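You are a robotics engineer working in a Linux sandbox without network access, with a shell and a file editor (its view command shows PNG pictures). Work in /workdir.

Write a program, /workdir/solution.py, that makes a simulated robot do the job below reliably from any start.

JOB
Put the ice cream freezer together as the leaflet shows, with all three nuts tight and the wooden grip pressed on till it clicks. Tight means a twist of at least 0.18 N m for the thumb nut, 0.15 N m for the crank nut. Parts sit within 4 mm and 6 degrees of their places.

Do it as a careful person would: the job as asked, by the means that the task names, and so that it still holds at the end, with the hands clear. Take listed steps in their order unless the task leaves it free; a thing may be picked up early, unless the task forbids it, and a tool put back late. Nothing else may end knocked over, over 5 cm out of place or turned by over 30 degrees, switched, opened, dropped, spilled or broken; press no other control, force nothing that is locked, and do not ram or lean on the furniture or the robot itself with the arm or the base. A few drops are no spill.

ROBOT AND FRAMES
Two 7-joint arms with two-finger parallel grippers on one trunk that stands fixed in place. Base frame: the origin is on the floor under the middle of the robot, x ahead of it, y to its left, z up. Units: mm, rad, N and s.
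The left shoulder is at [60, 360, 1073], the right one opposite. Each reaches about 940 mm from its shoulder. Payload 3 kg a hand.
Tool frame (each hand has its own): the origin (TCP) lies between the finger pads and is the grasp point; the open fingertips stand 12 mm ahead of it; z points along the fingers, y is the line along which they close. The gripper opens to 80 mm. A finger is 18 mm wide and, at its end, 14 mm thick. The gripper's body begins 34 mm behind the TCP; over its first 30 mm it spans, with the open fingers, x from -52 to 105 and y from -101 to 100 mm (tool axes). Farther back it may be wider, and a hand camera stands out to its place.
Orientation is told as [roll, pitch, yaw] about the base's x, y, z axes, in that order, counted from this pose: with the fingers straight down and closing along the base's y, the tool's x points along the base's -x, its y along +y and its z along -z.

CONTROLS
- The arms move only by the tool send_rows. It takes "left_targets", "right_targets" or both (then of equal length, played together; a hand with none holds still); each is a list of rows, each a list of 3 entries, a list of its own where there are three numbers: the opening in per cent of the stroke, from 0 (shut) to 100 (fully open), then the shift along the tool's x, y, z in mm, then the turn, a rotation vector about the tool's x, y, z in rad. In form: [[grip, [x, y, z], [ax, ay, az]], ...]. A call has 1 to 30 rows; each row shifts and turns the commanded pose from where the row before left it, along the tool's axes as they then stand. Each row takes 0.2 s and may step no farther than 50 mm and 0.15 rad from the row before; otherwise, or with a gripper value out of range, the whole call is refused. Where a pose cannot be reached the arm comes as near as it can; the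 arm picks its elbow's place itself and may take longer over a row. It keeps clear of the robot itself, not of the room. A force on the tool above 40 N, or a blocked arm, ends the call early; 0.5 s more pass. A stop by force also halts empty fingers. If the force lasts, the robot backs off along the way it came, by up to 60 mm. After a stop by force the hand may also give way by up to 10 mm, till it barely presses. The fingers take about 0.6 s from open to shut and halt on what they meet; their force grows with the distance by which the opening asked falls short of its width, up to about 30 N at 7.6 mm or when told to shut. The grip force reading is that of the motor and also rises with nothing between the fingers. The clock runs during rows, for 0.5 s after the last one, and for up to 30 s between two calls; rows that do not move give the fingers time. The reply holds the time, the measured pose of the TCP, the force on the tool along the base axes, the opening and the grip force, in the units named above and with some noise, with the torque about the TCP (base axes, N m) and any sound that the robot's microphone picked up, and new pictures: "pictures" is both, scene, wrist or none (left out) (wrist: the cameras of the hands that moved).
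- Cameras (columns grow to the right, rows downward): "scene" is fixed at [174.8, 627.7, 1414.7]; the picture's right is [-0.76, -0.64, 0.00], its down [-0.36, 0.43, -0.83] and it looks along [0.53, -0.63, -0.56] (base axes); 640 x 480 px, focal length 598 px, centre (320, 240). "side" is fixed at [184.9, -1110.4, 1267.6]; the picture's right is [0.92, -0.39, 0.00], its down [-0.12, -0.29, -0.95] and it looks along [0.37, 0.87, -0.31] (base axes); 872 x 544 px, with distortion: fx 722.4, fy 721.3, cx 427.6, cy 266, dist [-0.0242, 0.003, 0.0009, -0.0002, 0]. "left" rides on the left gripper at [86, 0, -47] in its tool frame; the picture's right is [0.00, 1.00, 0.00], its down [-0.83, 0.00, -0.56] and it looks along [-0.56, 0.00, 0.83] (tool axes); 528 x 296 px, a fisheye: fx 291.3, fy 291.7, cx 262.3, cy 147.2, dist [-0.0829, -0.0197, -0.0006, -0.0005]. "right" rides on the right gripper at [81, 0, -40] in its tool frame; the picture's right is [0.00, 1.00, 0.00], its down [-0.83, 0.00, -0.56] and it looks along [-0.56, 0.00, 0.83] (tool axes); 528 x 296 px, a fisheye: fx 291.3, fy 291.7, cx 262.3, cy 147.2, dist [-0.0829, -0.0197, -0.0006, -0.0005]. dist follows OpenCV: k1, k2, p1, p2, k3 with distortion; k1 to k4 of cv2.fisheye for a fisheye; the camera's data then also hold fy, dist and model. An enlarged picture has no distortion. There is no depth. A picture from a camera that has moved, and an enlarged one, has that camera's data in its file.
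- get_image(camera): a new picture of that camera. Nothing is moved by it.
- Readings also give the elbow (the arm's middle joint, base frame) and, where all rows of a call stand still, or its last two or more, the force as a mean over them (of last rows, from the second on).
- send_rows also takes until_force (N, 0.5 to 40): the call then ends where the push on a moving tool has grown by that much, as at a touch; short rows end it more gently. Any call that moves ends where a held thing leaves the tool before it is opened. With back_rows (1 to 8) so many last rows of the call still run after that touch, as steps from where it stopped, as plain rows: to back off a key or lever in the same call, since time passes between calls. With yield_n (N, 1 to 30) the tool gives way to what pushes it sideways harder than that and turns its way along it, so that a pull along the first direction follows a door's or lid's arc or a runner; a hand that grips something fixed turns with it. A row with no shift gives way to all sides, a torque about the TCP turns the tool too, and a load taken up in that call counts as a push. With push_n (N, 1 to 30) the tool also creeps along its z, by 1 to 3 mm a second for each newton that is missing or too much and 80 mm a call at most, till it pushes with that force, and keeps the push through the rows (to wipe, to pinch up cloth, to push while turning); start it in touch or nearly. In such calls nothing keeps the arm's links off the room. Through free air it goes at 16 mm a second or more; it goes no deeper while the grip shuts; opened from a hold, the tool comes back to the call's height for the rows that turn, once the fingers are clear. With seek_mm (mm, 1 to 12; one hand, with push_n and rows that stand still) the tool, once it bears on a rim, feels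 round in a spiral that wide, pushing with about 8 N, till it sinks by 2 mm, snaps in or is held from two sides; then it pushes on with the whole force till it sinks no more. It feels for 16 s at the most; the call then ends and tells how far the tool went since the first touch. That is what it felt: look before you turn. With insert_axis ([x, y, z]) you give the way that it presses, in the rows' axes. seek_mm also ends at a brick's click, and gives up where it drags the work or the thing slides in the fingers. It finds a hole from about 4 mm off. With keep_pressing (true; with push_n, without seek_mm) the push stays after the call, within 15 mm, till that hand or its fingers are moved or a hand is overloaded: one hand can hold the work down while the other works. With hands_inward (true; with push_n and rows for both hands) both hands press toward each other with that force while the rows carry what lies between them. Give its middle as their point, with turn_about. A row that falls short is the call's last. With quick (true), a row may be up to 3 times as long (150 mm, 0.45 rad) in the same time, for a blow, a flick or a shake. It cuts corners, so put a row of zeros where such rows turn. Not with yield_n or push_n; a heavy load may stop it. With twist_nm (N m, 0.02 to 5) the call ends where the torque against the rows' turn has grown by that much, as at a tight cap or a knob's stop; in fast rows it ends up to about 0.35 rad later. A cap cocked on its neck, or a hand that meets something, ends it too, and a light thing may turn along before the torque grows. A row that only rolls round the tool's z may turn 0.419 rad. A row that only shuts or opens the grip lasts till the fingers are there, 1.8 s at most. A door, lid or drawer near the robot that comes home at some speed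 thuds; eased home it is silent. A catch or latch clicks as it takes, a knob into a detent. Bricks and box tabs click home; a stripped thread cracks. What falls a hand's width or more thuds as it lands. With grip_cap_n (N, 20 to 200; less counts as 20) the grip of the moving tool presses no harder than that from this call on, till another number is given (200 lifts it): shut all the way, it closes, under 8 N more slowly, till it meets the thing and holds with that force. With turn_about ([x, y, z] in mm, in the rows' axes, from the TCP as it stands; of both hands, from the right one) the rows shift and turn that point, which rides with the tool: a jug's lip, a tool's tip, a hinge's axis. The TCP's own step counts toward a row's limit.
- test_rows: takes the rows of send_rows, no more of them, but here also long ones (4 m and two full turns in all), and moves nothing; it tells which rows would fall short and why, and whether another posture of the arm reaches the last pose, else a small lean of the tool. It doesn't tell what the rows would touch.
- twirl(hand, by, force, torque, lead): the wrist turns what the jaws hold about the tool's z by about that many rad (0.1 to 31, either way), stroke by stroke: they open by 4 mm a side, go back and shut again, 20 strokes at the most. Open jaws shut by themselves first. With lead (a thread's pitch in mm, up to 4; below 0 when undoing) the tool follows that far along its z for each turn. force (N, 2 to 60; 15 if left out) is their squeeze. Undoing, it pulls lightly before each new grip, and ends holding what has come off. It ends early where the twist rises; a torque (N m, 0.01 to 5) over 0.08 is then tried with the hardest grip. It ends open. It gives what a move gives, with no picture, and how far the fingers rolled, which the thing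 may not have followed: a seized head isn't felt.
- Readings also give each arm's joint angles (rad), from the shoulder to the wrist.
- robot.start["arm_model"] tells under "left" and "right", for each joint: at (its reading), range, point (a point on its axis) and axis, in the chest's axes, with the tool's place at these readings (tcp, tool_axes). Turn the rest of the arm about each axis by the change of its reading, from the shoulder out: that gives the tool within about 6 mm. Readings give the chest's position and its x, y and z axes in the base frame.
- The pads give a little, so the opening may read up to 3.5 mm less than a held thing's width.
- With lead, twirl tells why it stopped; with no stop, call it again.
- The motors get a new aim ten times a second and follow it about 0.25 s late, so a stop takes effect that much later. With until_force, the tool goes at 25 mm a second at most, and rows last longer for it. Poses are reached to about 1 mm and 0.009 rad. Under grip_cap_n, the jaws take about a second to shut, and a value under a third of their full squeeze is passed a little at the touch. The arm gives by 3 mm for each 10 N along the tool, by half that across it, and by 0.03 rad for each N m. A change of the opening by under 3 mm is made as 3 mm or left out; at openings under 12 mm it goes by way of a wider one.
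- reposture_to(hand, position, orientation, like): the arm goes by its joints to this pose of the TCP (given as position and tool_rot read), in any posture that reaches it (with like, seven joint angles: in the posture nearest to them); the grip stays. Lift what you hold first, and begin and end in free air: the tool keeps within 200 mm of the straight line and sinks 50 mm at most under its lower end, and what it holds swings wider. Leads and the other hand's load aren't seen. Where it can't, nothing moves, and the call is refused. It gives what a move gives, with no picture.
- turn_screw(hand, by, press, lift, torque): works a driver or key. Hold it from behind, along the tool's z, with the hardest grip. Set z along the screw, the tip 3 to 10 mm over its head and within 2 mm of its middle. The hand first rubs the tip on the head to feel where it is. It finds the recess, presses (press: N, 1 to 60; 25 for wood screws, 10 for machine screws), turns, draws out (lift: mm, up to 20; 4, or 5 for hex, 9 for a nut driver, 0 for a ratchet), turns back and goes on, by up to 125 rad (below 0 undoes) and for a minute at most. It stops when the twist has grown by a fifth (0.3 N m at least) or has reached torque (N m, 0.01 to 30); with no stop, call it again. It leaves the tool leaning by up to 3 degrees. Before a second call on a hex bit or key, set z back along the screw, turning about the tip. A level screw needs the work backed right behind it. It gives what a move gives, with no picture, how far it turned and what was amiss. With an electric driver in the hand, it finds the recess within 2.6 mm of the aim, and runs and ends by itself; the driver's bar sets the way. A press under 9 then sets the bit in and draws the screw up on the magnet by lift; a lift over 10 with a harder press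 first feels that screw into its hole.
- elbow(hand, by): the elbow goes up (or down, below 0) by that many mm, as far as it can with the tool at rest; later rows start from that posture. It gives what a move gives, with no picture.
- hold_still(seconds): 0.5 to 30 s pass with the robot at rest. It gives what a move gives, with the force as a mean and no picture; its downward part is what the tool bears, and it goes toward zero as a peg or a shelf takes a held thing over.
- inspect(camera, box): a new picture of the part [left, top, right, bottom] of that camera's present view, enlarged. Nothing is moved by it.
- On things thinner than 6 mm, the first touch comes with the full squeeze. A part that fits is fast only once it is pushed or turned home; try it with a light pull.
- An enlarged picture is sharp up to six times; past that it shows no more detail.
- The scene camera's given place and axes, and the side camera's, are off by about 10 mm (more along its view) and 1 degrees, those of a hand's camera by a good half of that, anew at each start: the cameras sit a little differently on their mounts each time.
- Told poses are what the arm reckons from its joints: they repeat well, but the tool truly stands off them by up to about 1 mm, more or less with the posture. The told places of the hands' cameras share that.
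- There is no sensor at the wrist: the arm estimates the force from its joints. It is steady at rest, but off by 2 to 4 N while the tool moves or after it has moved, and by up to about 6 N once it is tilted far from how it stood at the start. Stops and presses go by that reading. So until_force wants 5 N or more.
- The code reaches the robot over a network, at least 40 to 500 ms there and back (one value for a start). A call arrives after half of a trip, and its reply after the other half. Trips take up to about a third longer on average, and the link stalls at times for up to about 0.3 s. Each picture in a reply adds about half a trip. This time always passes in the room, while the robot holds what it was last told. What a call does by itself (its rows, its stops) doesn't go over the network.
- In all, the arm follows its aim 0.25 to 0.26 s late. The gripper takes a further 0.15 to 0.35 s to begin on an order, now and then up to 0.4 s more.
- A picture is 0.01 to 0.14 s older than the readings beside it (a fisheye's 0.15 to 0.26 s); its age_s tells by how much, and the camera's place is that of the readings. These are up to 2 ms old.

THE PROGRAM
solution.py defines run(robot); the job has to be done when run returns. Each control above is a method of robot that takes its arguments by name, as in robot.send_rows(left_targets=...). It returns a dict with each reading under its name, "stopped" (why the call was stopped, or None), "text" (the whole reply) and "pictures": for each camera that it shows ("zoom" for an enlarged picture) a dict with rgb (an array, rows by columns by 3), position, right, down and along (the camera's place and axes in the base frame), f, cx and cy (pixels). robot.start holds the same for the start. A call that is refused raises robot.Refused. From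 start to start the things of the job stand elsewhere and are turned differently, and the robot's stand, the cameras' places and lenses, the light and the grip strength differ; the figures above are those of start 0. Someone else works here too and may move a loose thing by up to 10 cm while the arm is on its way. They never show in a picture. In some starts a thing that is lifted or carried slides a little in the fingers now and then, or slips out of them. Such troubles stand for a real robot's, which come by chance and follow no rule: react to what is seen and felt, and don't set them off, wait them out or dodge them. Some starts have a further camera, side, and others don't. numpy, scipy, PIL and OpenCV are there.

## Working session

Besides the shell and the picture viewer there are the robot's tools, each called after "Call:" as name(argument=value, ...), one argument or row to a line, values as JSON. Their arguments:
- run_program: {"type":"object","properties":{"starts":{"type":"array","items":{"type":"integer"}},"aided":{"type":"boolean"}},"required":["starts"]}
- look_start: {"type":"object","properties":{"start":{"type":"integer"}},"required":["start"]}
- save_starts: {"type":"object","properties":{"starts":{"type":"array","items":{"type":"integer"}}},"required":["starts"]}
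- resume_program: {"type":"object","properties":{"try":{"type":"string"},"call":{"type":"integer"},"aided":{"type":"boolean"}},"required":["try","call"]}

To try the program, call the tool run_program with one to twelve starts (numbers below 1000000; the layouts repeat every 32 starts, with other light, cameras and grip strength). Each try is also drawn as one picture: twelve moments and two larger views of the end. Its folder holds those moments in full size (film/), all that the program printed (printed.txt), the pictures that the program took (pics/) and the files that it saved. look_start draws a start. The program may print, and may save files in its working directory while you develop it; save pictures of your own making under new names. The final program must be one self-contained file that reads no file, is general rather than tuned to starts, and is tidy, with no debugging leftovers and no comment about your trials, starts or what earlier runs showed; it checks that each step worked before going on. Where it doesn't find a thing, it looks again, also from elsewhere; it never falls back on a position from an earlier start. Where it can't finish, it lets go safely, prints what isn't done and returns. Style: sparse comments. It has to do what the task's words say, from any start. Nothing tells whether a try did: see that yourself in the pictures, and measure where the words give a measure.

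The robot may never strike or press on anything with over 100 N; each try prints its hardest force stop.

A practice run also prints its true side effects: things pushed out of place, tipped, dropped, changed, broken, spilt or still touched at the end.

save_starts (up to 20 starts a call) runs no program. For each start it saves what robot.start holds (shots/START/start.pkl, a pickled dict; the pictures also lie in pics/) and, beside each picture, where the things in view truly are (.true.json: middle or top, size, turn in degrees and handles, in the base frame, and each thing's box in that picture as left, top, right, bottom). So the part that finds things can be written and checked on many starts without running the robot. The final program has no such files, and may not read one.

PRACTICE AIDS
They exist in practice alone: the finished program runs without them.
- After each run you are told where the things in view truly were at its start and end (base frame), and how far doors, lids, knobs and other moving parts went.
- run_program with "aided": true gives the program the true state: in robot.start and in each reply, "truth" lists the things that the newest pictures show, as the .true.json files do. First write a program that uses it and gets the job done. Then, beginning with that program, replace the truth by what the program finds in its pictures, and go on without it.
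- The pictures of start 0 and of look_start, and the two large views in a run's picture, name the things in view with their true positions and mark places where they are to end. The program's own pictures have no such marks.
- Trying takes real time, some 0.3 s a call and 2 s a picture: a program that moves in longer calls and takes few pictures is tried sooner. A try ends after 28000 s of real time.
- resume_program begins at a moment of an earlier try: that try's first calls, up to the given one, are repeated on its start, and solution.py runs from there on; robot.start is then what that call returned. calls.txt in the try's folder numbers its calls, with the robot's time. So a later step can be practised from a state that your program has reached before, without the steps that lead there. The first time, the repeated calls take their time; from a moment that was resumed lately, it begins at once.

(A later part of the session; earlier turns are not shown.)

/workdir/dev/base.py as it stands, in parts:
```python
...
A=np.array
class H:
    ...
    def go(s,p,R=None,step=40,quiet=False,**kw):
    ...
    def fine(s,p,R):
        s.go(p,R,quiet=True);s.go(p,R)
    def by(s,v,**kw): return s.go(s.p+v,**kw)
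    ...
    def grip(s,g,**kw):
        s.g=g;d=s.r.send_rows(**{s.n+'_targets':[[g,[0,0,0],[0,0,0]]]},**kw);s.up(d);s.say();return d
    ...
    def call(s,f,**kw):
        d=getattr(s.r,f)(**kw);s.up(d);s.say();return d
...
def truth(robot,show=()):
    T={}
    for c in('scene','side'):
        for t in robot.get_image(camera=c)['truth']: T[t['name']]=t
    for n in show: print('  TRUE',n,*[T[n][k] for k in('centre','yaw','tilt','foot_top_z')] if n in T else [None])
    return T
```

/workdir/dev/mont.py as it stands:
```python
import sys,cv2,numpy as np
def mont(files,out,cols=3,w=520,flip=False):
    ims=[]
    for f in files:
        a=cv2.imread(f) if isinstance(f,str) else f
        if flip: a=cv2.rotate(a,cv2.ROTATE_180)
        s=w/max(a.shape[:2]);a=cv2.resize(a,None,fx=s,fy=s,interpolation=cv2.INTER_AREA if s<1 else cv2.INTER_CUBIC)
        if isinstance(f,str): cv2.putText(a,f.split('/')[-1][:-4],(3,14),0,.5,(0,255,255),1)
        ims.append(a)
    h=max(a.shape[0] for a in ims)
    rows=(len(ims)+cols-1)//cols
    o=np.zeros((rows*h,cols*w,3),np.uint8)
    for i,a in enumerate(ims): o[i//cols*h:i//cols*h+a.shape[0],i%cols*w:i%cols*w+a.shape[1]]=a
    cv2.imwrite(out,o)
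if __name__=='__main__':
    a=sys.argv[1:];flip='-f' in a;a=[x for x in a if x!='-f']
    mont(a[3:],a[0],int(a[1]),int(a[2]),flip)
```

View /tmp/m1.png

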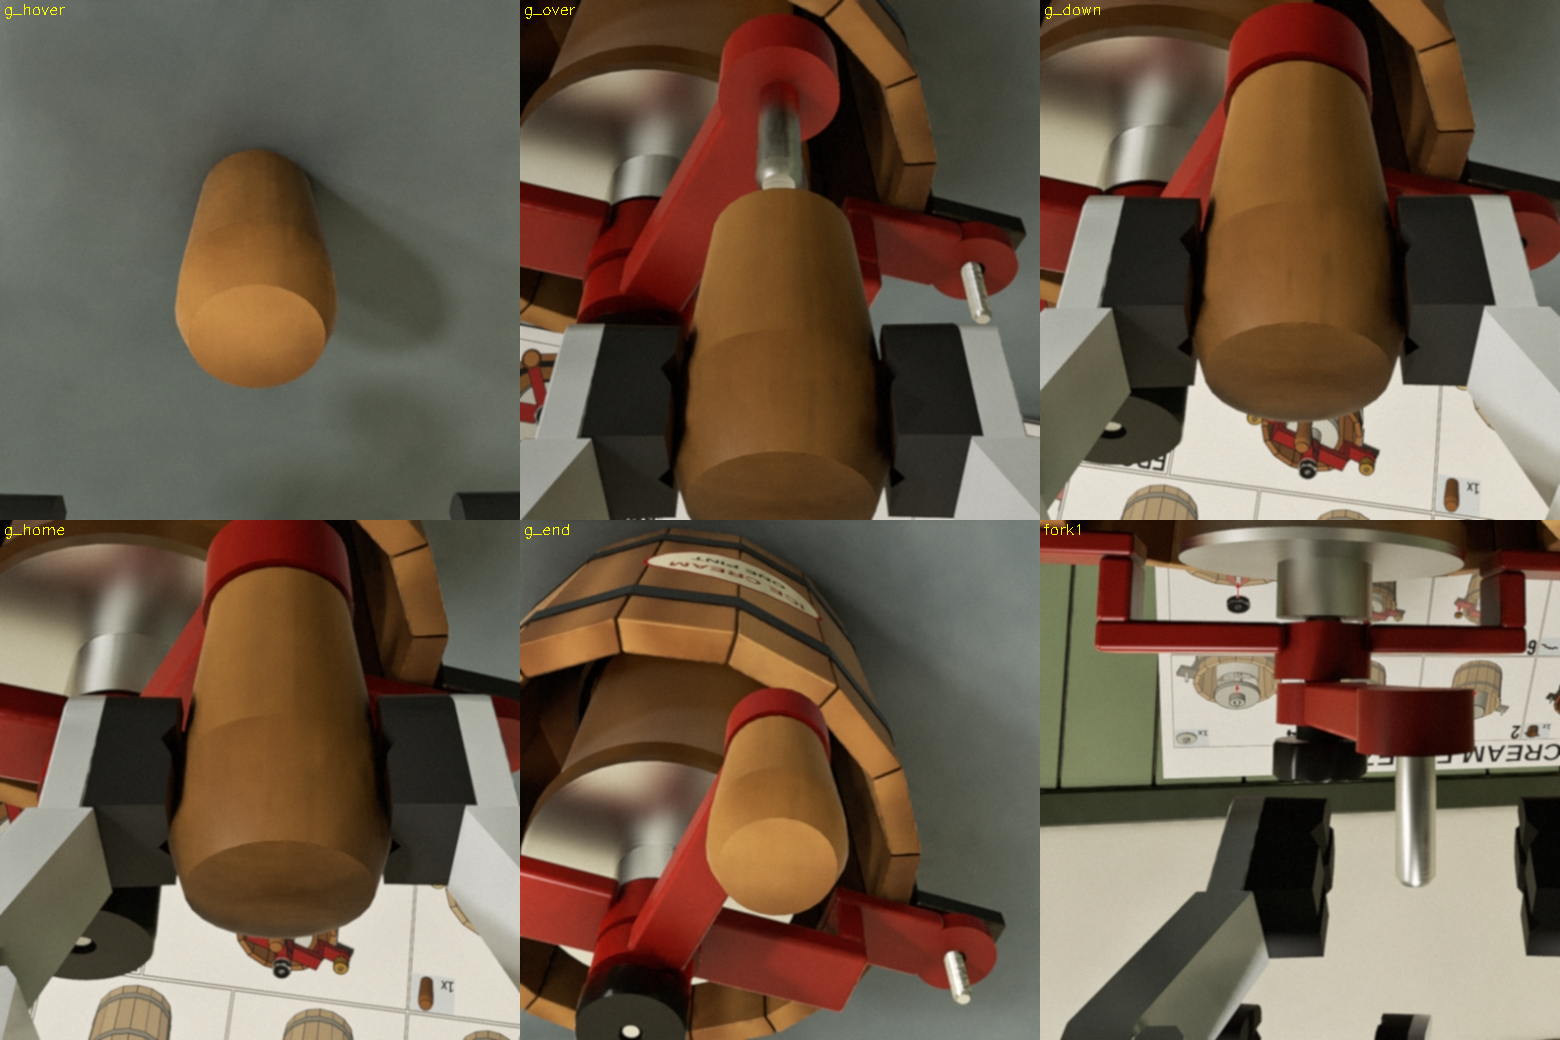

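```bash
cd /workdir; tail -1 runs/019_start0/calls.txt; cat dev/base.py > solution.py; cat >> solution.py <<'EOF'
Z=[0,0,0]
def run(robot):
    L=H(robot,'left');R=H(robot,'right')
    R.grip(0);Q=R.R;p=A([620,15.3,0])
    R.fine(p+[0,0,995],Q);R.go(p+[0,0,982],Q,until_force=6)
    for k in range(10):
        d=R.call('send_rows',right_targets=[[0,[0,0,.75],Z]]*2+[[0,Z,Z]]*2)
        T=truth(robot);print('   ',*[(T[n]['centre'],T[n]['tilt'],T[n]['foot_top_z']) for n in('wooden grip','crank arm','freezer tub')])
        if 'click' in d['text']: print(d['text'],[k for k in d if k not in robot.start]);break
        if d['right_contact_force'][2]>28: break
    R.by([0,0,20]);R.grip(50);R.go(p+[0,0,963],Q);R.grip(0)
    for k in range(3):
        d=R.call('send_rows',right_targets=[[0,[0,0,-.5],Z]]*2+[[0,Z,Z]]*2)
    truth(robot,['wooden grip','crank arm','freezer tub'])
    R.grip(60);R.by([0,0,80])
    truth(robot,['wooden grip','crank arm','freezer tub'])
EOF
```

```text
433 516.2 s get_image
```

Call:
resume_program(
  try="019_start0",
  call=433,
  aided=true,
)

```text
start 0: the program ran to its end; ended at 548 s after 47 calls; force stops 0; side effects: none; picture: runs/020_start0/film.png
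truly, at the start (base frame, mm): freezer tub middle [783.0, 31.0, 820.0], turned -91.0 degrees; cream can middle [790.0, 232.0, 799.0], turned -93.0 degrees; dasher middle [628.0, 168.0, 831.0], turned -90.0 degrees; can lid middle [793.0, 349.0, 754.0], turned -67.0 degrees; bridge middle [799.0, -265.0, 761.0], turned -90.0 degrees; crank arm middle [748.0, -231.0, 759.0], turned -89.0 degrees; thumb nut middle [616.0, -165.0, 748.0], turned 25.0 degrees; thumb nut middle [580.0, -217.0, 748.0], turned -18.0 degrees; crank nut middle [610.0, -341.0, 748.0], turned 4.0 degrees; wooden grip middle [682.0, -305.0, 762.0], turned -26.0 degrees
truly, at the end (base frame, mm): freezer tub middle [698.0, 1.0, 820.0], turned -91.0 degrees; cream can middle [700.0, 1.0, 819.0], turned -92.0 degrees; can lid middle [699.0, 1.0, 884.0], turned -69.0 degrees; bridge middle [698.0, 1.0, 896.0], turned -91.0 degrees; crank arm middle [659.0, 8.0, 937.0], turned 169.0 degrees; thumb nut middle [616.0, -165.0, 748.0], turned 25.0 degrees; thumb nut middle [696.0, -101.0, 892.0], turned -27.0 degrees; crank nut middle [698.0, 0.0, 938.0], turned 144.0 degrees; wooden grip middle [619.0, 15.0, 952.0], turned -26.0 degrees
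 -0.007, 0.298] F [-3.8, -0.4, 14.4] M [-0.02, -0.12, -0.07] o 0.0 22.1  []
    ([619.0, 16.0, 952.0], 0, [930.0, 974.0]) ([659.0, 8.0, 937.0], 1, [916.0, 957.0]) ([698.0, 1.0, 820.0], 0, [740.0, 901.0])
r 531.7 [619.6, 17.2, 985.9] [0.004, -0.009, 0.298] F [-3.7, -0.4, 18.3] M [-0.01, -0.06, -0.09] o 0.0 21.7  []
    ([619.0, 16.0, 951.0], 0, [929.0, 973.0]) ([659.0, 8.0, 937.0], 1, [916.0, 957.0]) ([698.0, 1.0, 820.0], 0, [740.0, 901.0])
r 533.3 [619.6, 17.2, 985.2] [0.002, -0.009, 0.298] F [-3.9, -0.6, 18.5] M [-0.02, -0.12, -0.11] o 0.0 22.0  []
    ([619.0, 16.0, 951.0], 0, [929.0, 973.0]) ([659.0, 9.0, 937.0], 1, [916.0, 957.0]) ([698.0, 1.0, 820.0], 0, [740.0, 901.0])
r 534.9 [619.7, 17.6, 985.1] [0.003, -0.01, 0.298] F [-5.5, -0.5, 21.8] M [-0.03, -0.2, -0.1] o 0.0 21.5  []
    ([619.0, 17.0, 951.0], 0, [929.0, 973.0]) ([659.0, 9.0, 936.0], 1, [916.0, 957.0]) ([698.0, 1.0, 820.0], 0, [740.0, 901.0])
r 536.5 [620.4, 17.7, 985.2] [0.003, -0.01, 0.298] F [-6.1, -0.5, 23.6] M [-0.03, -0.19, -0.1] o 0.0 21.3  []
    ([620.0, 17.0, 951.0], 0, [929.0, 973.0]) ([660.0, 9.0, 937.0], 1, [916.0, 957.0]) ([698.0, 1.0, 820.0], 0, [740.0, 901.0])
r 537.5 [620.5, 15.7, 990.7] [-0.002, 0.0, 0.298] F [0.6, -0.3, -1.0] M [-0.1, -0.04, -0.14] o 0.0 22.3  []
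r 538.7 [620.6, 15.6, 990.7] [-0.002, 0.0, 0.298] F [0.6, -0.3, -1.1] M [-0.11, -0.04, -0.14] o 39.9 0.0  []
r 539.5 [619.7, 15.1, 963.0] [-0.002, 0.0, 0.298] F [0.2, 0.1, -1.7] M [-0.15, -0.19, -0.06] o 39.9 0.0  []
r 540.6 [619.8, 15.1, 962.7] [0.0, 0.0, 0.298] F [0.5, 0.1, -2.3] M [-0.12, -0.16, -0.06] o 26.1 30.3  []
r 542.0 [619.8, 15.0, 963.1] [0.0, 0.002, 0.298] F [0.3, -0.3, -2.0] M [-0.1, -0.1, -0.08] o 26.1 29.8  []
r 543.4 [619.8, 15.1, 964.2] [0.0, 0.002, 0.298] F [0.7, -0.3, -2.4] M [-0.05, -0.1, -0.05] o 26.1 29.5  []
r 544.8 [619.8, 15.3, 965.3] [0.0, 0.002, 0.298] F [0.5, -0.7, -3.5] M [-0.04, -0.18, -0.06] o 26.1 29.9  []
  TRUE wooden grip [620.0, 15.0, 954.0] -26.0 0 [932.0, 976.0]
  TRUE crank arm [660.0, 8.0, 939.0] 169.0 0 [919.0, 958.0]
  TRUE freezer tub [698.0, 1.0, 820.0] -91.0 0 [740.0, 901.0]
r 546.2 [619.9, 15.2, 966.4] [0.0, 0.002, 0.298] F [-0.1, -0.6, -1.2] M [-0.09, -0.26, -0.11] o 48.0 0.0  []
r 547.3 [620.0, 14.9, 1046.2] [0.0, 0.002, 0.298] F [-0.3, -1.3, -1.8] M [0.1, -0.24, 0.01] o 48.0 0.1  []
  TRUE wooden grip [619.0, 15.0, 952.0] -26.0 0 [930.0, 974.0]
  TRUE crank arm [659.0, 8.0, 937.0] 169.0 0 [918.0, 956.0]
  TRUE freezer tub [698.0, 1.0, 820.0] -91.0 0 [740.0, 901.0]
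```

```bash
cd /workdir; cut -c1-330 runs/020_start0/printed.txt | head -30
```

```text
r 517.4 [620.3, 14.9, 1044.5] [0.0, 0.0, 0.299] F [-0.7, -0.6, -1.5] M [-0.01, -0.21, -0.07] o 0.0 21.9  []
r 519.2 [620.2, 15.4, 994.1] [-0.002, 0.0, 0.299] F [-0.8, -0.5, -1.3] M [-0.06, -0.24, -0.01] o 0.0 21.6  []
r 520.6 [620.3, 15.7, 987.3] [0.0, 0.0, 0.299] F [-0.4, -0.5, -0.6] M [-0.06, -0.16, -0.08] o 0.0 21.5 stopped in row 1 (right hand): the force on the tool changed []
r 522.0 [620.2, 15.9, 987.1] [0.0, -0.001, 0.299] F [-1.1, -0.6, 2.0] M [-0.07, -0.17, -0.08] o 0.0 21.2  []
    ([620.0, 15.0, 953.0], 0, [931.0, 975.0]) ([660.0, 8.0, 937.0], 1, [917.0, 957.0]) ([698.0, 1.0, 820.0], 0, [740.0, 901.0])
r 523.6 [620.7, 15.7, 987.1] [0.0, -0.001, 0.299] F [-1.6, -0.7, 3.5] M [-0.05, -0.13, -0.08] o 0.0 21.9  []
    ([620.0, 15.0, 953.0], 0, [931.0, 975.0]) ([660.0, 8.0, 937.0], 1, [917.0, 956.0]) ([698.0, 1.0, 820.0], 0, [740.0, 901.0])
r 525.2 [620.2, 16.4, 986.6] [0.002, -0.003, 0.298] F [-2.1, -0.6, 7.3] M [-0.05, -0.07, -0.1] o 0.0 21.9  []
    ([619.0, 16.0, 952.0], 0, [930.0, 974.0]) ([659.0, 8.0, 937.0], 1, [917.0, 957.0]) ([698.0, 1.0, 820.0], 0, [740.0, 901.0])
r 526.8 [619.9, 15.9, 986.4] [0.002, -0.003, 0.298] F [-2.2, -0.1, 9.2] M [-0.1, -0.06, -0.1] o 0.0 22.4  []
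    ([619.0, 15.0, 952.0], 0, [930.0, 974.0]) ([659.0, 8.0, 937.0], 1, [917.0, 957.0]) ([698.0, 1.0, 820.0], 0, [740.0, 901.0])
r 528.5 [620.4, 16.2, 986.4] [0.002, -0.005, 0.298] F [-2.7, -0.2, 11.3] M [-0.07, -0.05, -0.1] o 0.0 22.3  []
    ([619.0, 15.0, 952.0], 0, [930.0, 974.0]) ([660.0, 8.0, 937.0], 1, [917.0, 957.0]) ([698.0, 1.0, 820.0], 0, [740.0, 901.0])
r 530.1 [620.1, 16.5, 986.2] [0.002, -0.007, 0.298] F [-3.8, -0.4, 14.4] M [-0.02, -0.12, -0.07] o 0.0 22.1  []
    ([619.0, 16.0, 952.0], 0, [930.0, 974.0]) ([659.0, 8.0, 937.0], 1, [916.0, 957.0]) ([698.0, 1.0, 820.0], 0, [740.0, 901.0])
r 531.7 [619.6, 17.2, 985.9] [0.004, -0.009, 0.298] F [-3.7, -0.4, 18.3] M [-0.01, -0.06, -0.09] o 0.0 21.7  []
    ([619.0, 16.0, 951.0], 0, [929.0, 973.0]) ([659.0, 8.0, 937.0], 1, [916.0, 957.0]) ([698.0, 1.0, 820.0], 0, [740.0, 901.0])
r 533.3 [619.6, 17.2, 985.2] [0.002, -0.009, 0.298] F [-3.9, -0.6, 18.5] M [-0.02, -0.12, -0.11] o 0.0 22.0  []
    ([619.0, 16.0, 951.0], 0, [929.0, 973.0]) ([659.0, 9.0, 937.0], 1, [916.0, 957.0]) ([698.0, 1.0, 820.0], 0, [740.0, 901.0])
r 534.9 [619.7, 17.6, 985.1] [0.003, -0.01, 0.298] F [-5.5, -0.5, 21.8] M [-0.03, -0.2, -0.1] o 0.0 21.5  []
    ([619.0, 17.0, 951.0], 0, [929.0, 973.0]) ([659.0, 9.0, 936.0], 1, [916.0, 957.0]) ([698.0, 1.0, 820.0], 0, [740.0, 901.0])
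r 536.5 [620.4, 17.7, 985.2] [0.003, -0.01, 0.298] F [-6.1, -0.5, 23.6] M [-0.03, -0.19, -0.1] o 0.0 21.3  []
    ([620.0, 17.0, 951.0], 0, [929.0, 973.0]) ([660.0, 9.0, 937.0], 1, [916.0, 957.0]) ([698.0, 1.0, 820.0], 0, [740.0, 901.0])
r 537.5 [620.5, 15.7, 990.7] [-0.002, 0.0, 0.298] F [0.6, -0.3, -1.0] M [-0.1, -0.04, -0.14] o 0.0 22.3  []
r 538.7 [620.6, 15.6, 990.7] [-0.002, 0.0, 0.298] F [0.6, -0.3, -1.1] M [-0.11, -0.04, -0.14] o 39.9 0.0  []
r 539.5 [619.7, 15.1, 963.0] [-0.002, 0.0, 0.298] F [0.2, 0.1, -1.7] M [-0.15, -0.19, -0.06] o 39.9 0.0  []
r 540.6 [619.8, 15.1, 962.7] [0.0, 0.0, 0.298] F [0.5, 0.1, -2.3] M [-0.12, -0.16, -0.06] o 26.1 30.3  []
r 542.0 [619.8, 15.0, 963.1] [0.0, 0.002, 0.298] F [0.3, -0.3, -2.0] M [-0.1, -0.1, -0.08] o 26.1 29.8  []
r 543.4 [619.8, 15.1, 964.2] [0.0, 0.002, 0.298] F [0.7, -0.3, -2.4] M [-0.05, -0.1, -0.05] o 26.1 29.5  []
r 544.8 [619.8, 15.3, 965.3] [0.0, 0.002, 0.298] F [0.5, -0.7, -3.5] M [-0.04, -0.18, -0.06] o 26.1 29.9  []
```

```bash
cd /workdir; cat dev/base.py > solution.py; cat >> solution.py <<'EOF'
Z=[0,0,0]
def run(robot):
    L=H(robot,'left');R=H(robot,'right')
    R.grip(0);Q=R.R;p=A([620,15.3,0])
    R.fine(p+[0,0,995],Q);R.go(p+[0,0,982],Q,until_force=6)
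    d=robot.send_rows(right_targets=[[0,[0,0,1],Z]]*10+[[0,Z,Z]]*3);print(d['text'],{k:d[k] for k in d if k not in robot.start})
    d=robot.send_rows(right_targets=[[0,[0,0,-5],Z]]*5);print(d['text'][-300:],{k:d[k] for k in d if k not in robot.start})
    truth(robot,['wooden grip','crank arm','freezer tub'])
EOF
```

```text
(no output)
```

Call:
resume_program(
  try="019_start0",
  call=433,
  aided=true,
)

```text
start 0: the program ran to its end; ended at 525 s after 8 calls; force stops 0; side effects: none; picture: runs/021_start0/film.png
truly, at the start (base frame, mm): freezer tub middle [783.0, 31.0, 820.0], turned -91.0 degrees; cream can middle [790.0, 232.0, 799.0], turned -93.0 degrees; dasher middle [628.0, 168.0, 831.0], turned -90.0 degrees; can lid middle [793.0, 349.0, 754.0], turned -67.0 degrees; bridge middle [799.0, -265.0, 761.0], turned -90.0 degrees; crank arm middle [748.0, -231.0, 759.0], turned -89.0 degrees; thumb nut middle [616.0, -165.0, 748.0], turned 25.0 degrees; thumb nut middle [580.0, -217.0, 748.0], turned -18.0 degrees; crank nut middle [610.0, -341.0, 748.0], turned 4.0 degrees; wooden grip middle [682.0, -305.0, 762.0], turned -26.0 degrees
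truly, at the end (base frame, mm): freezer tub middle [698.0, 1.0, 820.0], turned -91.0 degrees; cream can middle [699.0, 1.0, 819.0], turned -92.0 degrees; can lid middle [699.0, 1.0, 884.0], turned -69.0 degrees; bridge middle [698.0, 1.0, 896.0], turned -91.0 degrees; crank arm middle [660.0, 8.0, 937.0], turned 169.0 degrees; thumb nut middle [616.0, -165.0, 748.0], turned 25.0 degrees; thumb nut middle [696.0, -101.0, 892.0], turned -27.0 degrees; crank nut middle [698.0, 1.0, 939.0], turned 144.0 degrees; wooden grip middle [620.0, 16.0, 953.0], turned -26.0 degrees
r 517.4 [620.3, 14.9, 1044.5] [0.0, 0.0, 0.299] F [-0.7, -0.6, -1.5] M [-0.01, -0.21, -0.07] o 0.0 21.9  []
r 519.2 [619.6, 15.6, 994.6] [0.0, 0.0, 0.299] F [-0.8, -0.7, -1.3] M [-0.01, -0.24, 0.03] o 0.0 21.6  []
r 520.5 [620.3, 15.5, 987.2] [0.0, 0.0, 0.299] F [-0.6, -0.4, -0.7] M [-0.07, -0.22, -0.1] o 0.0 21.7 stopped in row 1 (right hand): the force on the tool changed []
clock: 523.6
left_position: [620.2, 300.0, 1049.8]
left_tool_rot: [0.0, 0.002, -1.501]
left_contact_force: [-0.9, -2.1, -0.1]
left_mean force: [-0.79, -2.01, -0.28]
left_moment: [0.27, -0.13, 0.11]
left_opening: 39.0
left_grip_force: 0.1
left_joint angles: [-0.077, 0.07, 0.188, 2.04, -0.017, 1.033, -1.382]
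left_elbow: [163.9, 353.0, 1383.2]
right_position: [620.0, 16.6, 986.3]
right_tool_rot: [0.004, -0.005, 0.3]
right_contact_force: [-4.9, -0.2, 14.7]
right_mean force: [-4.89, -0.16, 14.71]
right_moment: [0.0, -0.23, -0.07]
right_opening: 0.0
right_grip_force: 21.4
right_joint angles: [1.007, 0.511, -0.494, 1.644, 0.274, 1.049, 0.129]
right_elbow: [210.1, -197.1, 1312.9]
right joints allow a turn about the tool's z of: [2.269, -4.014]
chest position: [-0.3, 0.1, 1073.0]
chest axes: [[1.0, 0.0, 0.0004], [0.0, 1.0, 0.0], [-0.0004, 0.0, 1.0]] {'left_mean force': [-0.79, -2.01, -0.28], 'right_mean force': [-4.89, -0.16, 14.71], "right joints allow a turn about the tool's z of": [2.269, -4.014]}
: 0.0
right_grip_force: 21.3
right_joint angles: [1.004, 0.494, -0.497, 1.627, 0.257, 1.087, 0.138]
right_elbow: [208.0, -201.0, 1317.1]
right joints allow a turn about the tool's z of: [2.269, -4.014]
chest position: [0.1, 0.1, 1073.0]
chest axes: [[1.0, 0.0, 0.0], [0.0, 1.0, 0.0], [0.0, 0.0, 1.0]] {"right joints allow a turn about the tool's z of": [2.269, -4.014]}
  TRUE wooden grip [620.0, 16.0, 953.0] -26.0 1 [930.0, 975.0]
  TRUE crank arm [660.0, 8.0, 937.0] 169.0 1 [917.0, 957.0]
  TRUE freezer tub [698.0, 1.0, 820.0] -91.0 0 [740.0, 901.0]
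```

```bash
cd /workdir; cat dev/base.py > solution.py; cat >> solution.py <<'EOF'
Z=[0,0,0]
def run(robot):
    L=H(robot,'left');R=H(robot,'right')
    R.grip(0);Q=R.R;p=A([620,15.3,0])
    R.fine(p+[0,0,995],Q);R.go(p+[0,0,982],Q,until_force=6)
    d=robot.send_rows(right_targets=[[0,[0,0,1],Z]]*8)
    for k in range(8):
        d=robot.send_rows(right_targets=[[0,[0,0,1],Z]]*2+[[0,Z,Z]]*2);print(d['right_position'],d['right_contact_force'],[l for l in d['text'].split('\n') if not l.startswith(('left','right','chest','clock'))],[k for k in d if k not in robot.start and 'force' not in k and 'joints' not in k])
        if d['right_contact_force'][2]>30: break
    d=robot.send_rows(right_targets=[[0,[0,0,-5],Z]]*6);print(d['text'][-100:])
    truth(robot,['wooden grip','crank arm','freezer tub'])
EOF
```

```text
(no output)
```

Call:
resume_program(
  try="019_start0",
  call=433,
  aided=true,
)

```text
start 0: the program ran to its end; ended at 533 s after 14 calls; force stops 0; side effects: none; picture: runs/022_start0/film.png
truly, at the start (base frame, mm): freezer tub middle [783.0, 31.0, 820.0], turned -91.0 degrees; cream can middle [790.0, 232.0, 799.0], turned -93.0 degrees; dasher middle [628.0, 168.0, 831.0], turned -90.0 degrees; can lid middle [793.0, 349.0, 754.0], turned -67.0 degrees; bridge middle [799.0, -265.0, 761.0], turned -90.0 degrees; crank arm middle [748.0, -231.0, 759.0], turned -89.0 degrees; thumb nut middle [616.0, -165.0, 748.0], turned 25.0 degrees; thumb nut middle [580.0, -217.0, 748.0], turned -18.0 degrees; crank nut middle [610.0, -341.0, 748.0], turned 4.0 degrees; wooden grip middle [682.0, -305.0, 762.0], turned -26.0 degrees
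truly, at the end (base frame, mm): freezer tub middle [698.0, 1.0, 820.0], turned -91.0 degrees; cream can middle [700.0, 1.0, 819.0], turned -92.0 degrees; can lid middle [699.0, 1.0, 884.0], turned -68.0 degrees; bridge middle [698.0, 1.0, 896.0], turned -91.0 degrees; crank arm middle [660.0, 8.0, 937.0], turned 169.0 degrees; thumb nut middle [616.0, -165.0, 748.0], turned 25.0 degrees; thumb nut middle [696.0, -101.0, 892.0], turned -27.0 degrees; crank nut middle [698.0, 0.0, 939.0], turned 143.0 degrees; wooden grip middle [620.0, 16.0, 951.0], turned -26.0 degrees
r 517.6 [620.3, 14.9, 1044.5] [0.0, 0.0, 0.299] F [-0.6, -0.6, -1.4] M [-0.02, -0.2, -0.07] o 0.0 21.9  []
r 519.4 [620.4, 14.8, 994.5] [0.0, 0.0, 0.299] F [-0.2, -0.8, -1.3] M [0.04, -0.17, 0.03] o 0.0 21.6  []
r 520.6 [620.2, 15.7, 987.1] [0.0, 0.0, 0.299] F [0.1, -0.6, -0.7] M [-0.03, -0.09, 0.0] o 0.0 21.7 stopped in row 1 (right hand): the force on the tool changed []
[619.6, 17.2, 986.2] [-4.0, -1.0, 14.6] [] []
[619.8, 16.8, 985.1] [-4.1, -0.6, 17.0] ['heard: snap'] ['heard']
[619.7, 17.3, 985.0] [-4.6, -0.5, 19.5] [] []
[620.4, 17.5, 985.2] [-5.7, -0.6, 23.2] [] []
[619.8, 18.1, 984.8] [-6.0, -0.3, 27.0] [] []
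[619.5, 18.2, 984.7] [-6.7, -0.3, 30.4] [] []

chest position: [0.0, -0.1, 1072.9]
chest axes: [[1.0, 0.0, 0.0], [0.0, 1.0, 0.0], [0.0, 0.0, 1.0]]
  TRUE wooden grip [620.0, 16.0, 951.0] -26.0 1 [929.0, 974.0]
  TRUE crank arm [660.0, 8.0, 937.0] 169.0 1 [917.0, 957.0]
  TRUE freezer tub [698.0, 1.0, 820.0] -91.0 0 [740.0, 901.0]
```

```bash
cd /workdir; ls runs/006_start0/*.png | tr '\n' ' '; cat dev/dims4.py | head -70; python3 -c "
import pickle;p=pickle.load(open('dev/par3.pkl','rb'));print({k:round(float(v),4) for k,v in p.items()})
d=pickle.load(open('shots/0/start.pkl','rb'));print(d.keys());m=d['arm_model']['right'];print(m)
d=pickle.load(open('runs/014_start1/left_f0.pkl','rb'));print({k:v for k,v in d['pictures']['zoom'].items() if k!='rgb'})
"; python3 dev/mont.py /tmp/m1.png 2 900 runs/006_start0/L_f50.png runs/006_start0/R_f100.png
```

```text
runs/006_start0/L_f0.png runs/006_start0/L_f100.png runs/006_start0/L_f50.png runs/006_start0/Lt0.png runs/006_start0/Lt1.png runs/006_start0/Lt2.png runs/006_start0/Lt3.png runs/006_start0/Lt4.png runs/006_start0/Lt5.png runs/006_start0/Lt6.png runs/006_start0/R_f0.png runs/006_start0/R_f100.png runs/006_start0/R_f50.png runs/006_start0/Rs0.png runs/006_start0/Rs1.png runs/006_start0/Rs2.png runs/006_start0/Rt0.png runs/006_start0/Rt1.png runs/006_start0/Rt10.png runs/006_start0/Rt11.png runs/006_start0/Rt2.png runs/006_start0/Rt3.png runs/006_start0/Rt4.png runs/006_start0/Rt5.png runs/006_start0/Rt6.png runs/006_start0/Rt7.png runs/006_start0/Rt8.png runs/006_start0/Rt9.png runs/006_start0/film.png import sys;sys.path.insert(0,'/workdir/dev')
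from dims1 import *
par0=pickle.load(open('/workdir/dev/par3.pkl','rb'))
def S(n): 
    return Shot((d if n[0] in 'LR' else e)+n,'right' if n[0]=='R' or n in('nut_side','cnut_side','grip_side','bridge_side') else 'left')
out=[]
def go(name,model,p0,views,ws=(14,10,6,4,3),show=(0,),fixed=''):
    print(name);par=dict(par0);par.update(p0)
    f=lambda sh:(lambda p:(model(p),upright(p['X'],p['Y'],740.2,p.get('W',0)),cam(p,sh)))
    it=[(s,f(s)) for s in map(S,views)]
    par=joint(it,par,['X','Y'],[ws[0]*1.5,ws[0]],verbose=False)
    par=joint(it,par,[k for k in p0 if k not in fixed.split()],ws)
    out.extend(draw(it[i][0],*it[i][1](par)) for i in show)
go('can',lambda p:[cyl(0,0,0,p['h'],p['r'],hole=p['q'])],dict(X=790,Y=232,h=118,r=41,q=39),['can_top','dash_side','L_f100','Lt5','Rt9'],show=(0,))
go('lid',lambda p:[cyl(0,0,0,p['h0'],45),cyl(0,0,p['h0'],p['h1'],45,p['r'],ends=(0,1)),cyl(0,0,p['h1'],p['h'],p['r2'],hole=p['q'])],dict(X=793,Y=349,h0=9,h1=11,r=43,r2=15,q=7,h=28),['lid_top','lid_side','L_f100'],show=(0,1))
def dash(p):
    S=[cyl(0,0,0,p['z1'],p['r'],ends=(0,1)),box(-p['s'],p['s'],-p['s'],p['s'],p['z1'],p['z2'],4),cyl(0,0,p['z2'],180,p['tr'],ends=(0,0)),Solid(None,*circle(0,0,p['h'],p['tr2'],16))]
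    for s in(1,-1):
        S+=[box(*sorted([s*p['b0'],s*p['b1']]),-p['bt'],p['bt'],0,p['bh']),box(-p['bt'],p['bt'],*sorted([s*p['b0'],s*p['b1']]),0,p['bh'])]
    for z in ('a0','a1','a2'): S+=[box(-30,30,-p['at'],p['at'],p[z]-p['ah'],p[z]+p['ah']),box(-p['at'],p['at'],-30,30,p[z]-p['ah'],p[z]+p['ah'])]
    return S
go('dasher',dash,dict(X=628,Y=168,W=-1.571,z1=152,r=6,s=4,z2=164,tr=3,h=182,tr2=2,b0=29,b1=36,bt=2.5,bh=100,a0=3,a1=50,a2=97,at=2,ah=2.5),['dash_top','dash_side','dash_sidez','Rt10','Rt11','tub_top'],show=(0,1,2))
nut=lambda p:[cyl(0,0,0,p['h0'],p['r0_']),cyl(0,0,p['h0'],p['h']-1,p['r'],ends=(1,0)),cyl(0,0,p['h']-1,p['h'],p['r'],p['rt_'],hole=p['q'],ends=(0,1))]
go('nut',nut,dict(X=616,Y=-165,h0=5,r0_=8,r=13,rt_=12,q=3.2,h=16),['Rt6','Rs2','nut_side'],ws=(20,14,8,5),show=(1,2))
go('cnut',nut,dict(X=610,Y=-341,h0=4,r0_=10,r=15,rt_=14.5,q=3.5,h=16),['Rt7','Rs0','cnut_side'],ws=(20,14,8,5),show=(1,))
go('grip',lambda p:[cyl(0,0,0,p['h0'],p['ra'],p['rb_'],ends=(1,0)),cyl(0,0,p['h0'],p['h1'],p['rb_'],p['rc'],ends=(0,0)),cyl(0,0,p['h1'],p['h'],p['rc'],p['rd'],ends=(0,1))],dict(X=682,Y=-305,h0=26,h1=38,h=44,ra=11,rb_=13,rc=13.3,rd=10.5),['Rt8','Rs1','grip_side','Rt1','Rt2','bridge_side'],show=(1,),fixed='h0')
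mont(out,'/tmp/a.png',4,400)
{'H': 134.6302, 'rb': 73.6964, 'rt': 83.7558, 'ri': 74.0245, 'fl': 19.1823, 'e0': 82.9647, 'e1': 116.7402, 'ew': 13.7129, 'ez0': 127.496, 'ez1': 134.4043, 'sx': 101.8462, 'st': 159.0, 'sr': 3.0, 'x': 783.0522, 'y': 31.3675, 'yaw': -1.595, 'l0': -2.2385, 'l1': -2.8549, 'l2': -3.5742, 'l3': 0.2517, 'l4': -1.034, 'l5': -0.7992, 'r0': -0.1756, 'r1': -0.7197, 'r2': -21.955, 'r3': 0.7278, 'r4': 0.5013, 'r5': 0.2094, 'ht': 0.7, 'h0': 18.0128, 'h1': 29.4265, 'h2': 99.5567, 'h3': 111.8132, 'rz': 30.8302, 'ro': 45.7784, 'rn': 42.3347, 'bl': 63.5167, 'bw': 11.6193, 'bz0': 25.483, 'bz1': 32.5585, 'hz0': 24.9955, 'hz1': 41.6798, 'hr': 15.0487, 'hh': 6.5779, 'lx': 55.3426, 'ft': 6.5825, 'bx': 101.9822, 'er': 13.9612, 'eh': 3.2072, 'Bx': 799.2488, 'By': -265.2149, 'Byaw': -1.5686, 'Bz': 740.4028, 'cz': 11.8548, 'cr': 14.0095, 'cl': 79.8798, 'cw': 8.0799, 'cz2': 10.9304, 'cz3': 11.8448, 'cr2': 11.9714, 'pr': 3.9495, 'pz': 37.851, 'pr2': 2.8796, 'sq': 4.0496, 'Cx': 747.7359, 'Cy': -192.1227, 'Cyaw': -1.5464}
dict_keys(['stopped', 'text', 'clock', 'left_position', 'left_tool_rot', 'left_contact_force', 'left_moment', 'left_opening', 'left_grip_force', 'left_joint angles', 'left_elbow', 'right_position', 'right_tool_rot', 'right_contact_force', 'right_moment', 'right_opening', 'right_grip_force', 'right_joint angles', 'right_elbow', 'chest position', 'chest axes', 'pictures', 'arm_model'])
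{'at': [-0.01588, -0.24801, 0.01693, 2.41938, 0.00506, 0.96988, -0.00192], 'range': [[-2.86234, 2.86234], [-1.72788, 1.72788], [-2.86234, 2.86234], [0.10472, 3.03687], [-2.86234, 2.86234], [-0.57596, 3.12414], [-3.64774, 2.07694]], 'point': [[60.0, -360.0, 0.0], [60.0, -360.0, 0.0], [-17.6, -358.8, 306.3], [62.4, -358.6, 326.6], [425.8, -359.1, 177.7], [425.8, -359.1, 177.7], [513.9, -359.3, 70.7]], 'axis': [[0.0, 0.0, 1.0], [0.0159, 0.9999, 0.0], [-0.2455, 0.0039, 0.9694], [-0.0004, 1.0, -0.0041], [0.8251, -0.002, -0.5651], [0.0024, 1.0, 0.0], [0.0004, 0.0, -1.0]], 'slides': [False, False, False, False, False, False, False], 'tcp': [513.9, -359.3, -29.3], 'tool_axes': [[-1.0, 0.0005, -0.0004], [0.0005, 1.0, 0.0], [0.0004, 0.0, -1.0]]}
{'position': array([ 511.6,  232.9, 1093.5]), 'right': array([-8.e-04,  1.e+00, -5.e-04]), 'down': array([0.8269, 0.0009, 0.5623]), 'along': array([ 0.5623,  0.    , -0.8269]), 'f': 314.4, 'cx': 264.6, 'cy': 103.4, 'age_s': 0.237}
```

View /tmp/m1.png

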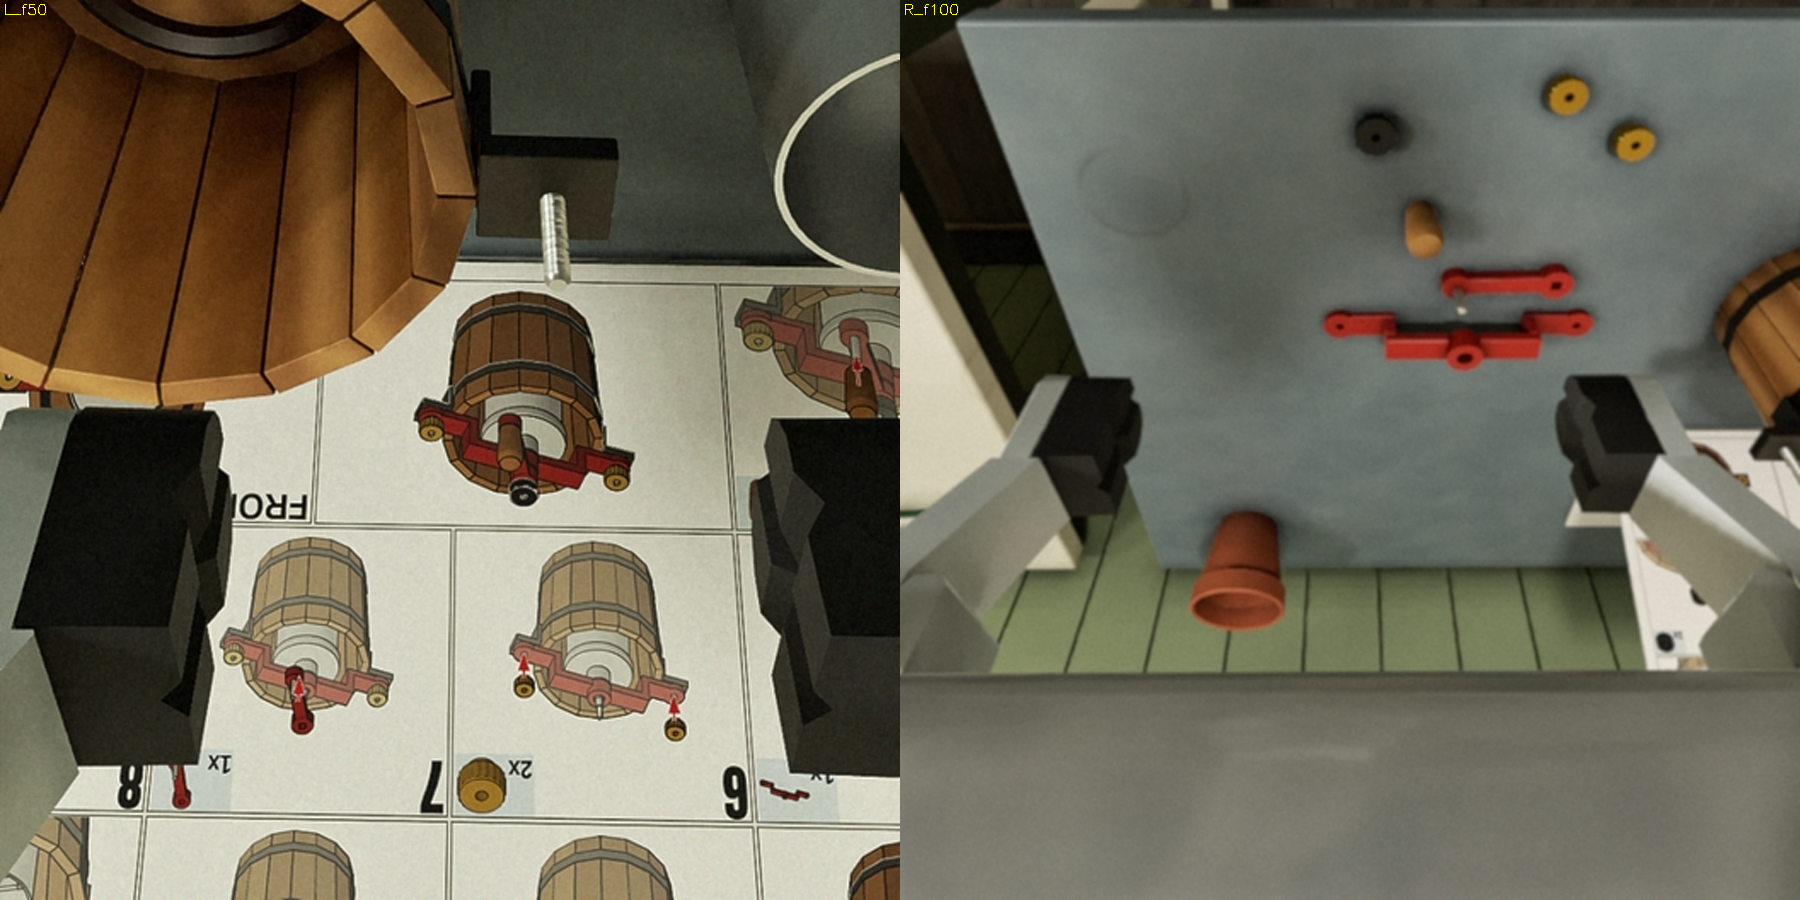

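```bash
cd /workdir; cat dev/dims1.py | head -40; sed -n 1,40p dev/dims3.py; python3 - <<'EOF'
import json,glob,pickle
for s in range(32):
    d=pickle.load(open(f'shots/{s}/start.pkl','rb'))
    L=[]
    for f in glob.glob(f'shots/{s}/pics/*.true.json'):
        j=json.load(open(f)); j=j if isinstance(j,list) else j.get('things',j)
        for t in j:
            if t['name'] not in ('freezer tub','cream can','dasher','can lid','bridge','crank arm','thumb nut','crank nut','wooden grip'): L.append((t['name'],t['centre'],t['size'],t['yaw']))
    print(s,sorted(set(map(str,L))))
EOF
```

```text
import sys;sys.path.insert(0,'/workdir/dev')
from vis0 import *
from mont import mont
d='/workdir/runs/006_start0/';e='/workdir/runs/005_start0/'
def tub(p):
    H=p['H']
    o=cone_planes(0,0,0,H,p['rb'],p['rt'],16);v=cone_planes(0,0,p['fl'],H+1,p['rb']-9,p['ri'],16)
    S=[Solid(o,*lines(ngon(H,p['rt'])+ngon(H,p['ri'])+ngon(0,p['rb']),3),v),
       marks([(a[0],b[0]) for a,b in zip(ngon(H,p['rt']),ngon(H,p['ri']))],1)]
    for s in(1,-1):
        S+=[box(*sorted([s*p['e0'],s*p['e1']]),-p['ew'],p['ew'],p['ez0'],p['ez1'],4),cyl(s*p['sx'],0,p['ez1'],p['st'],p['sr'],ends=(0,0))]
    return S
def cam(p,sh): return sh.T@twist(np.array([p[sh.hand[0]+str(i)] for i in range(6)])*[1,1,1,.01,.01,.01])
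par=dict(H=140,rb=66,rt=84,ri=75,fl=10,e0=84,e1=117,ew=14,ez0=127,ez1=135,sx=102,st=159,sr=3,x=783,y=31,yaw=np.radians(-91))
par.update({h+str(i):0. for h in'lr' for i in range(6)})
par.update(l0=-1.8,l1=-3.2,l2=-3.3,l3=.23,l4=-1.27,l5=-.58)
shots=[Shot(d+f'Lt{k}','left') for k in range(7)]+[Shot(e+n,'left') for n in('tub_top','dash_side','can_side')]
fn=lambda sh:(lambda p:(tub(p),upright(p['x'],p['y'],740,p['yaw']),cam(p,sh)))
it=[(s,fn(s)) for s in shots]
if __name__=='__main__':
    par=joint(it,par,['H','rb','rt','ri','x','y','yaw']+['l%d'%i for i in range(6)],[14,10,8])
    par=joint(it,par,['H','rb','rt','ri','x','y','yaw','e0','e1','ew','ez0','ez1','sx']+['l%d'%i for i in range(6)],[10,8,6,4,3])
    pickle.dump(par,open('/workdir/dev/par1.pkl','wb'))
    mont([draw(s,*f(par)) for s,f in it][:9],'/tmp/a.png',3,528)
import sys;sys.path.insert(0,'/workdir/dev')
from dims1 import *
par=pickle.load(open('/workdir/dev/par2.pkl','rb'))
Ls=shots;Rs=[Shot(d+f'Rt{k}','right') for k in range(12)]
def ring(p): return tub(p)[:1]+[cyl(0,0,p['fl'],p['rz'],p['ro'],hole=p['rn'],ends=(0,1)),Solid(None,*circle(0,0,p['fl']+.3,p['rn'],32))]
par.update(fl=20,rz=32,ro=45.5,rn=42.7)
fn=lambda sh:(lambda p:(ring(p),upright(p['x'],p['y'],740,p['yaw']),cam(p,sh)))
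it0=[(s,fn(s)) for s in Ls[:7]+[Shot(e+'tub_topz','left')]]
par=joint(it0,par,['fl','rz','ro','rn'],[6,5,3])
def bridge(p):
    S=[box(-p['bl'],p['bl'],-p['bw'],p['bw'],p['bz0'],p['bz1']),cyl(0,0,p['hz0'],p['hz1'],p['hr'],hole=p['hh'])]
    for s in(1,-1):
        S+=[box(*sorted([s*p['lx'],s*p['bl']]),-p['bw'],p['bw'],p['ft'],p['bz0'],3),box(*sorted([s*p['lx'],s*(p['bx']-p['eh']-1)]),-p['bw'],p['bw'],0,p['ft']),cyl(s*p['bx'],0,0,p['ft'],p['er'],hole=p['eh'])]
    return S
def crank(p):
    return [cyl(0,0,0,p['cz'],p['cr']),box(9,p['cl']-6,-p['cw'],p['cw'],0,p['cz2']),cyl(p['cl'],0,0,p['cz3'],p['cr2']),cyl(p['cl'],0,p['cz3'],37,p['pr'],ends=(0,0)),Solid(None,*circle(p['cl'],0,p['pz'],p['pr2'],16)),
      marks([((a*p['sq'],b*p['sq'],p['cz']),(-b*p['sq'],a*p['sq'],p['cz'])) for a,b in((1,1),(-1,1),(-1,-1),(1,-1))],5)]
par.update(bl=62,bw=12,bz0=26,bz1=34,hz0=26,hz1=42,hr=15,hh=6.7,lx=55,ft=6,bx=102,er=14,eh=3.7,Bx=798,By=-265,Byaw=-1.575,Bz=740,
  cz=12,cr=13.5,cl=81,cw=8,cz2=12,cz3=12,cr2=11.5,pr=3.5,pz=38,pr2=3,sq=4.4,Cx=747,Cy=-191.5,Cyaw=np.radians(-89))
fb=lambda sh:(lambda p:(bridge(p),upright(p['Bx'],p['By'],p['Bz'],p['Byaw']),cam(p,sh)))
fc=lambda sh:(lambda p:(crank(p),upright(p['Cx'],p['Cy'],p['Bz'],p['Cyaw']),cam(p,sh)))
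V=Rs[:6]+[Shot(e+n,'right') for n in('bridge_side','crank_side','grip_side')]+[Shot(d+'Rs1','right')]
ib=[(s,fb(s)) for s in V];ic=[(s,fc(s)) for s in V]
ft=lambda sh:(lambda p:(tub(p),upright(p['x'],p['y'],740,p['yaw']),cam(p,sh)))
itb=[(s,ft(s)) for s in Rs[9:]]
cr=['r%d'%i for i in range(6)]
par=joint(ib+ic+itb,par,cr+['Bx','By','Byaw','Cx','Cy','Cyaw'],[14,10,8])
par=joint(ib,par,'Bx By Byaw bl bw bz0 bz1 hz0 hz1 hr hh lx ft bx er eh'.split(),[10,8,5])
par=joint(ic,par,'Cx Cy Cyaw cz cr cl cw cz2 cz3 cr2 pr pz pr2 sq'.split(),[10,8,5])
par=joint(ib+ic+itb,par,cr+'x y Bz Bx By Byaw Cx Cy Cyaw bl bw bz0 bz1 hz0 hz1 hr hh lx ft bx er eh cz cr cl cw cz2 cz3 cr2 pr pz pr2 sq'.split(),[4,3])
pickle.dump(par,open('/workdir/dev/par3.pkl','wb'))
def dd(s):
    a=draw(s,*fb(s)(par));b=draw(s,*fc(s)(par));m=(b[...,1]>200)&(b[...,2]<80);a[m]=b[m];return a
mont([dd(V[i]) for i in (1,5,6,7,9)]+[draw(it0[4][0],*it0[4][1](par))],'/tmp/a.png',3,480)
0 []
1 []
2 []
3 []
4 []
5 []
6 []
7 []
8 []
9 []
10 []
11 []
12 []
13 []
14 []
15 []
16 []
17 []
18 []
19 []
20 []
21 []
22 []
23 []
24 []
25 []
26 []
27 []
28 []
29 []
30 []
31 []
```

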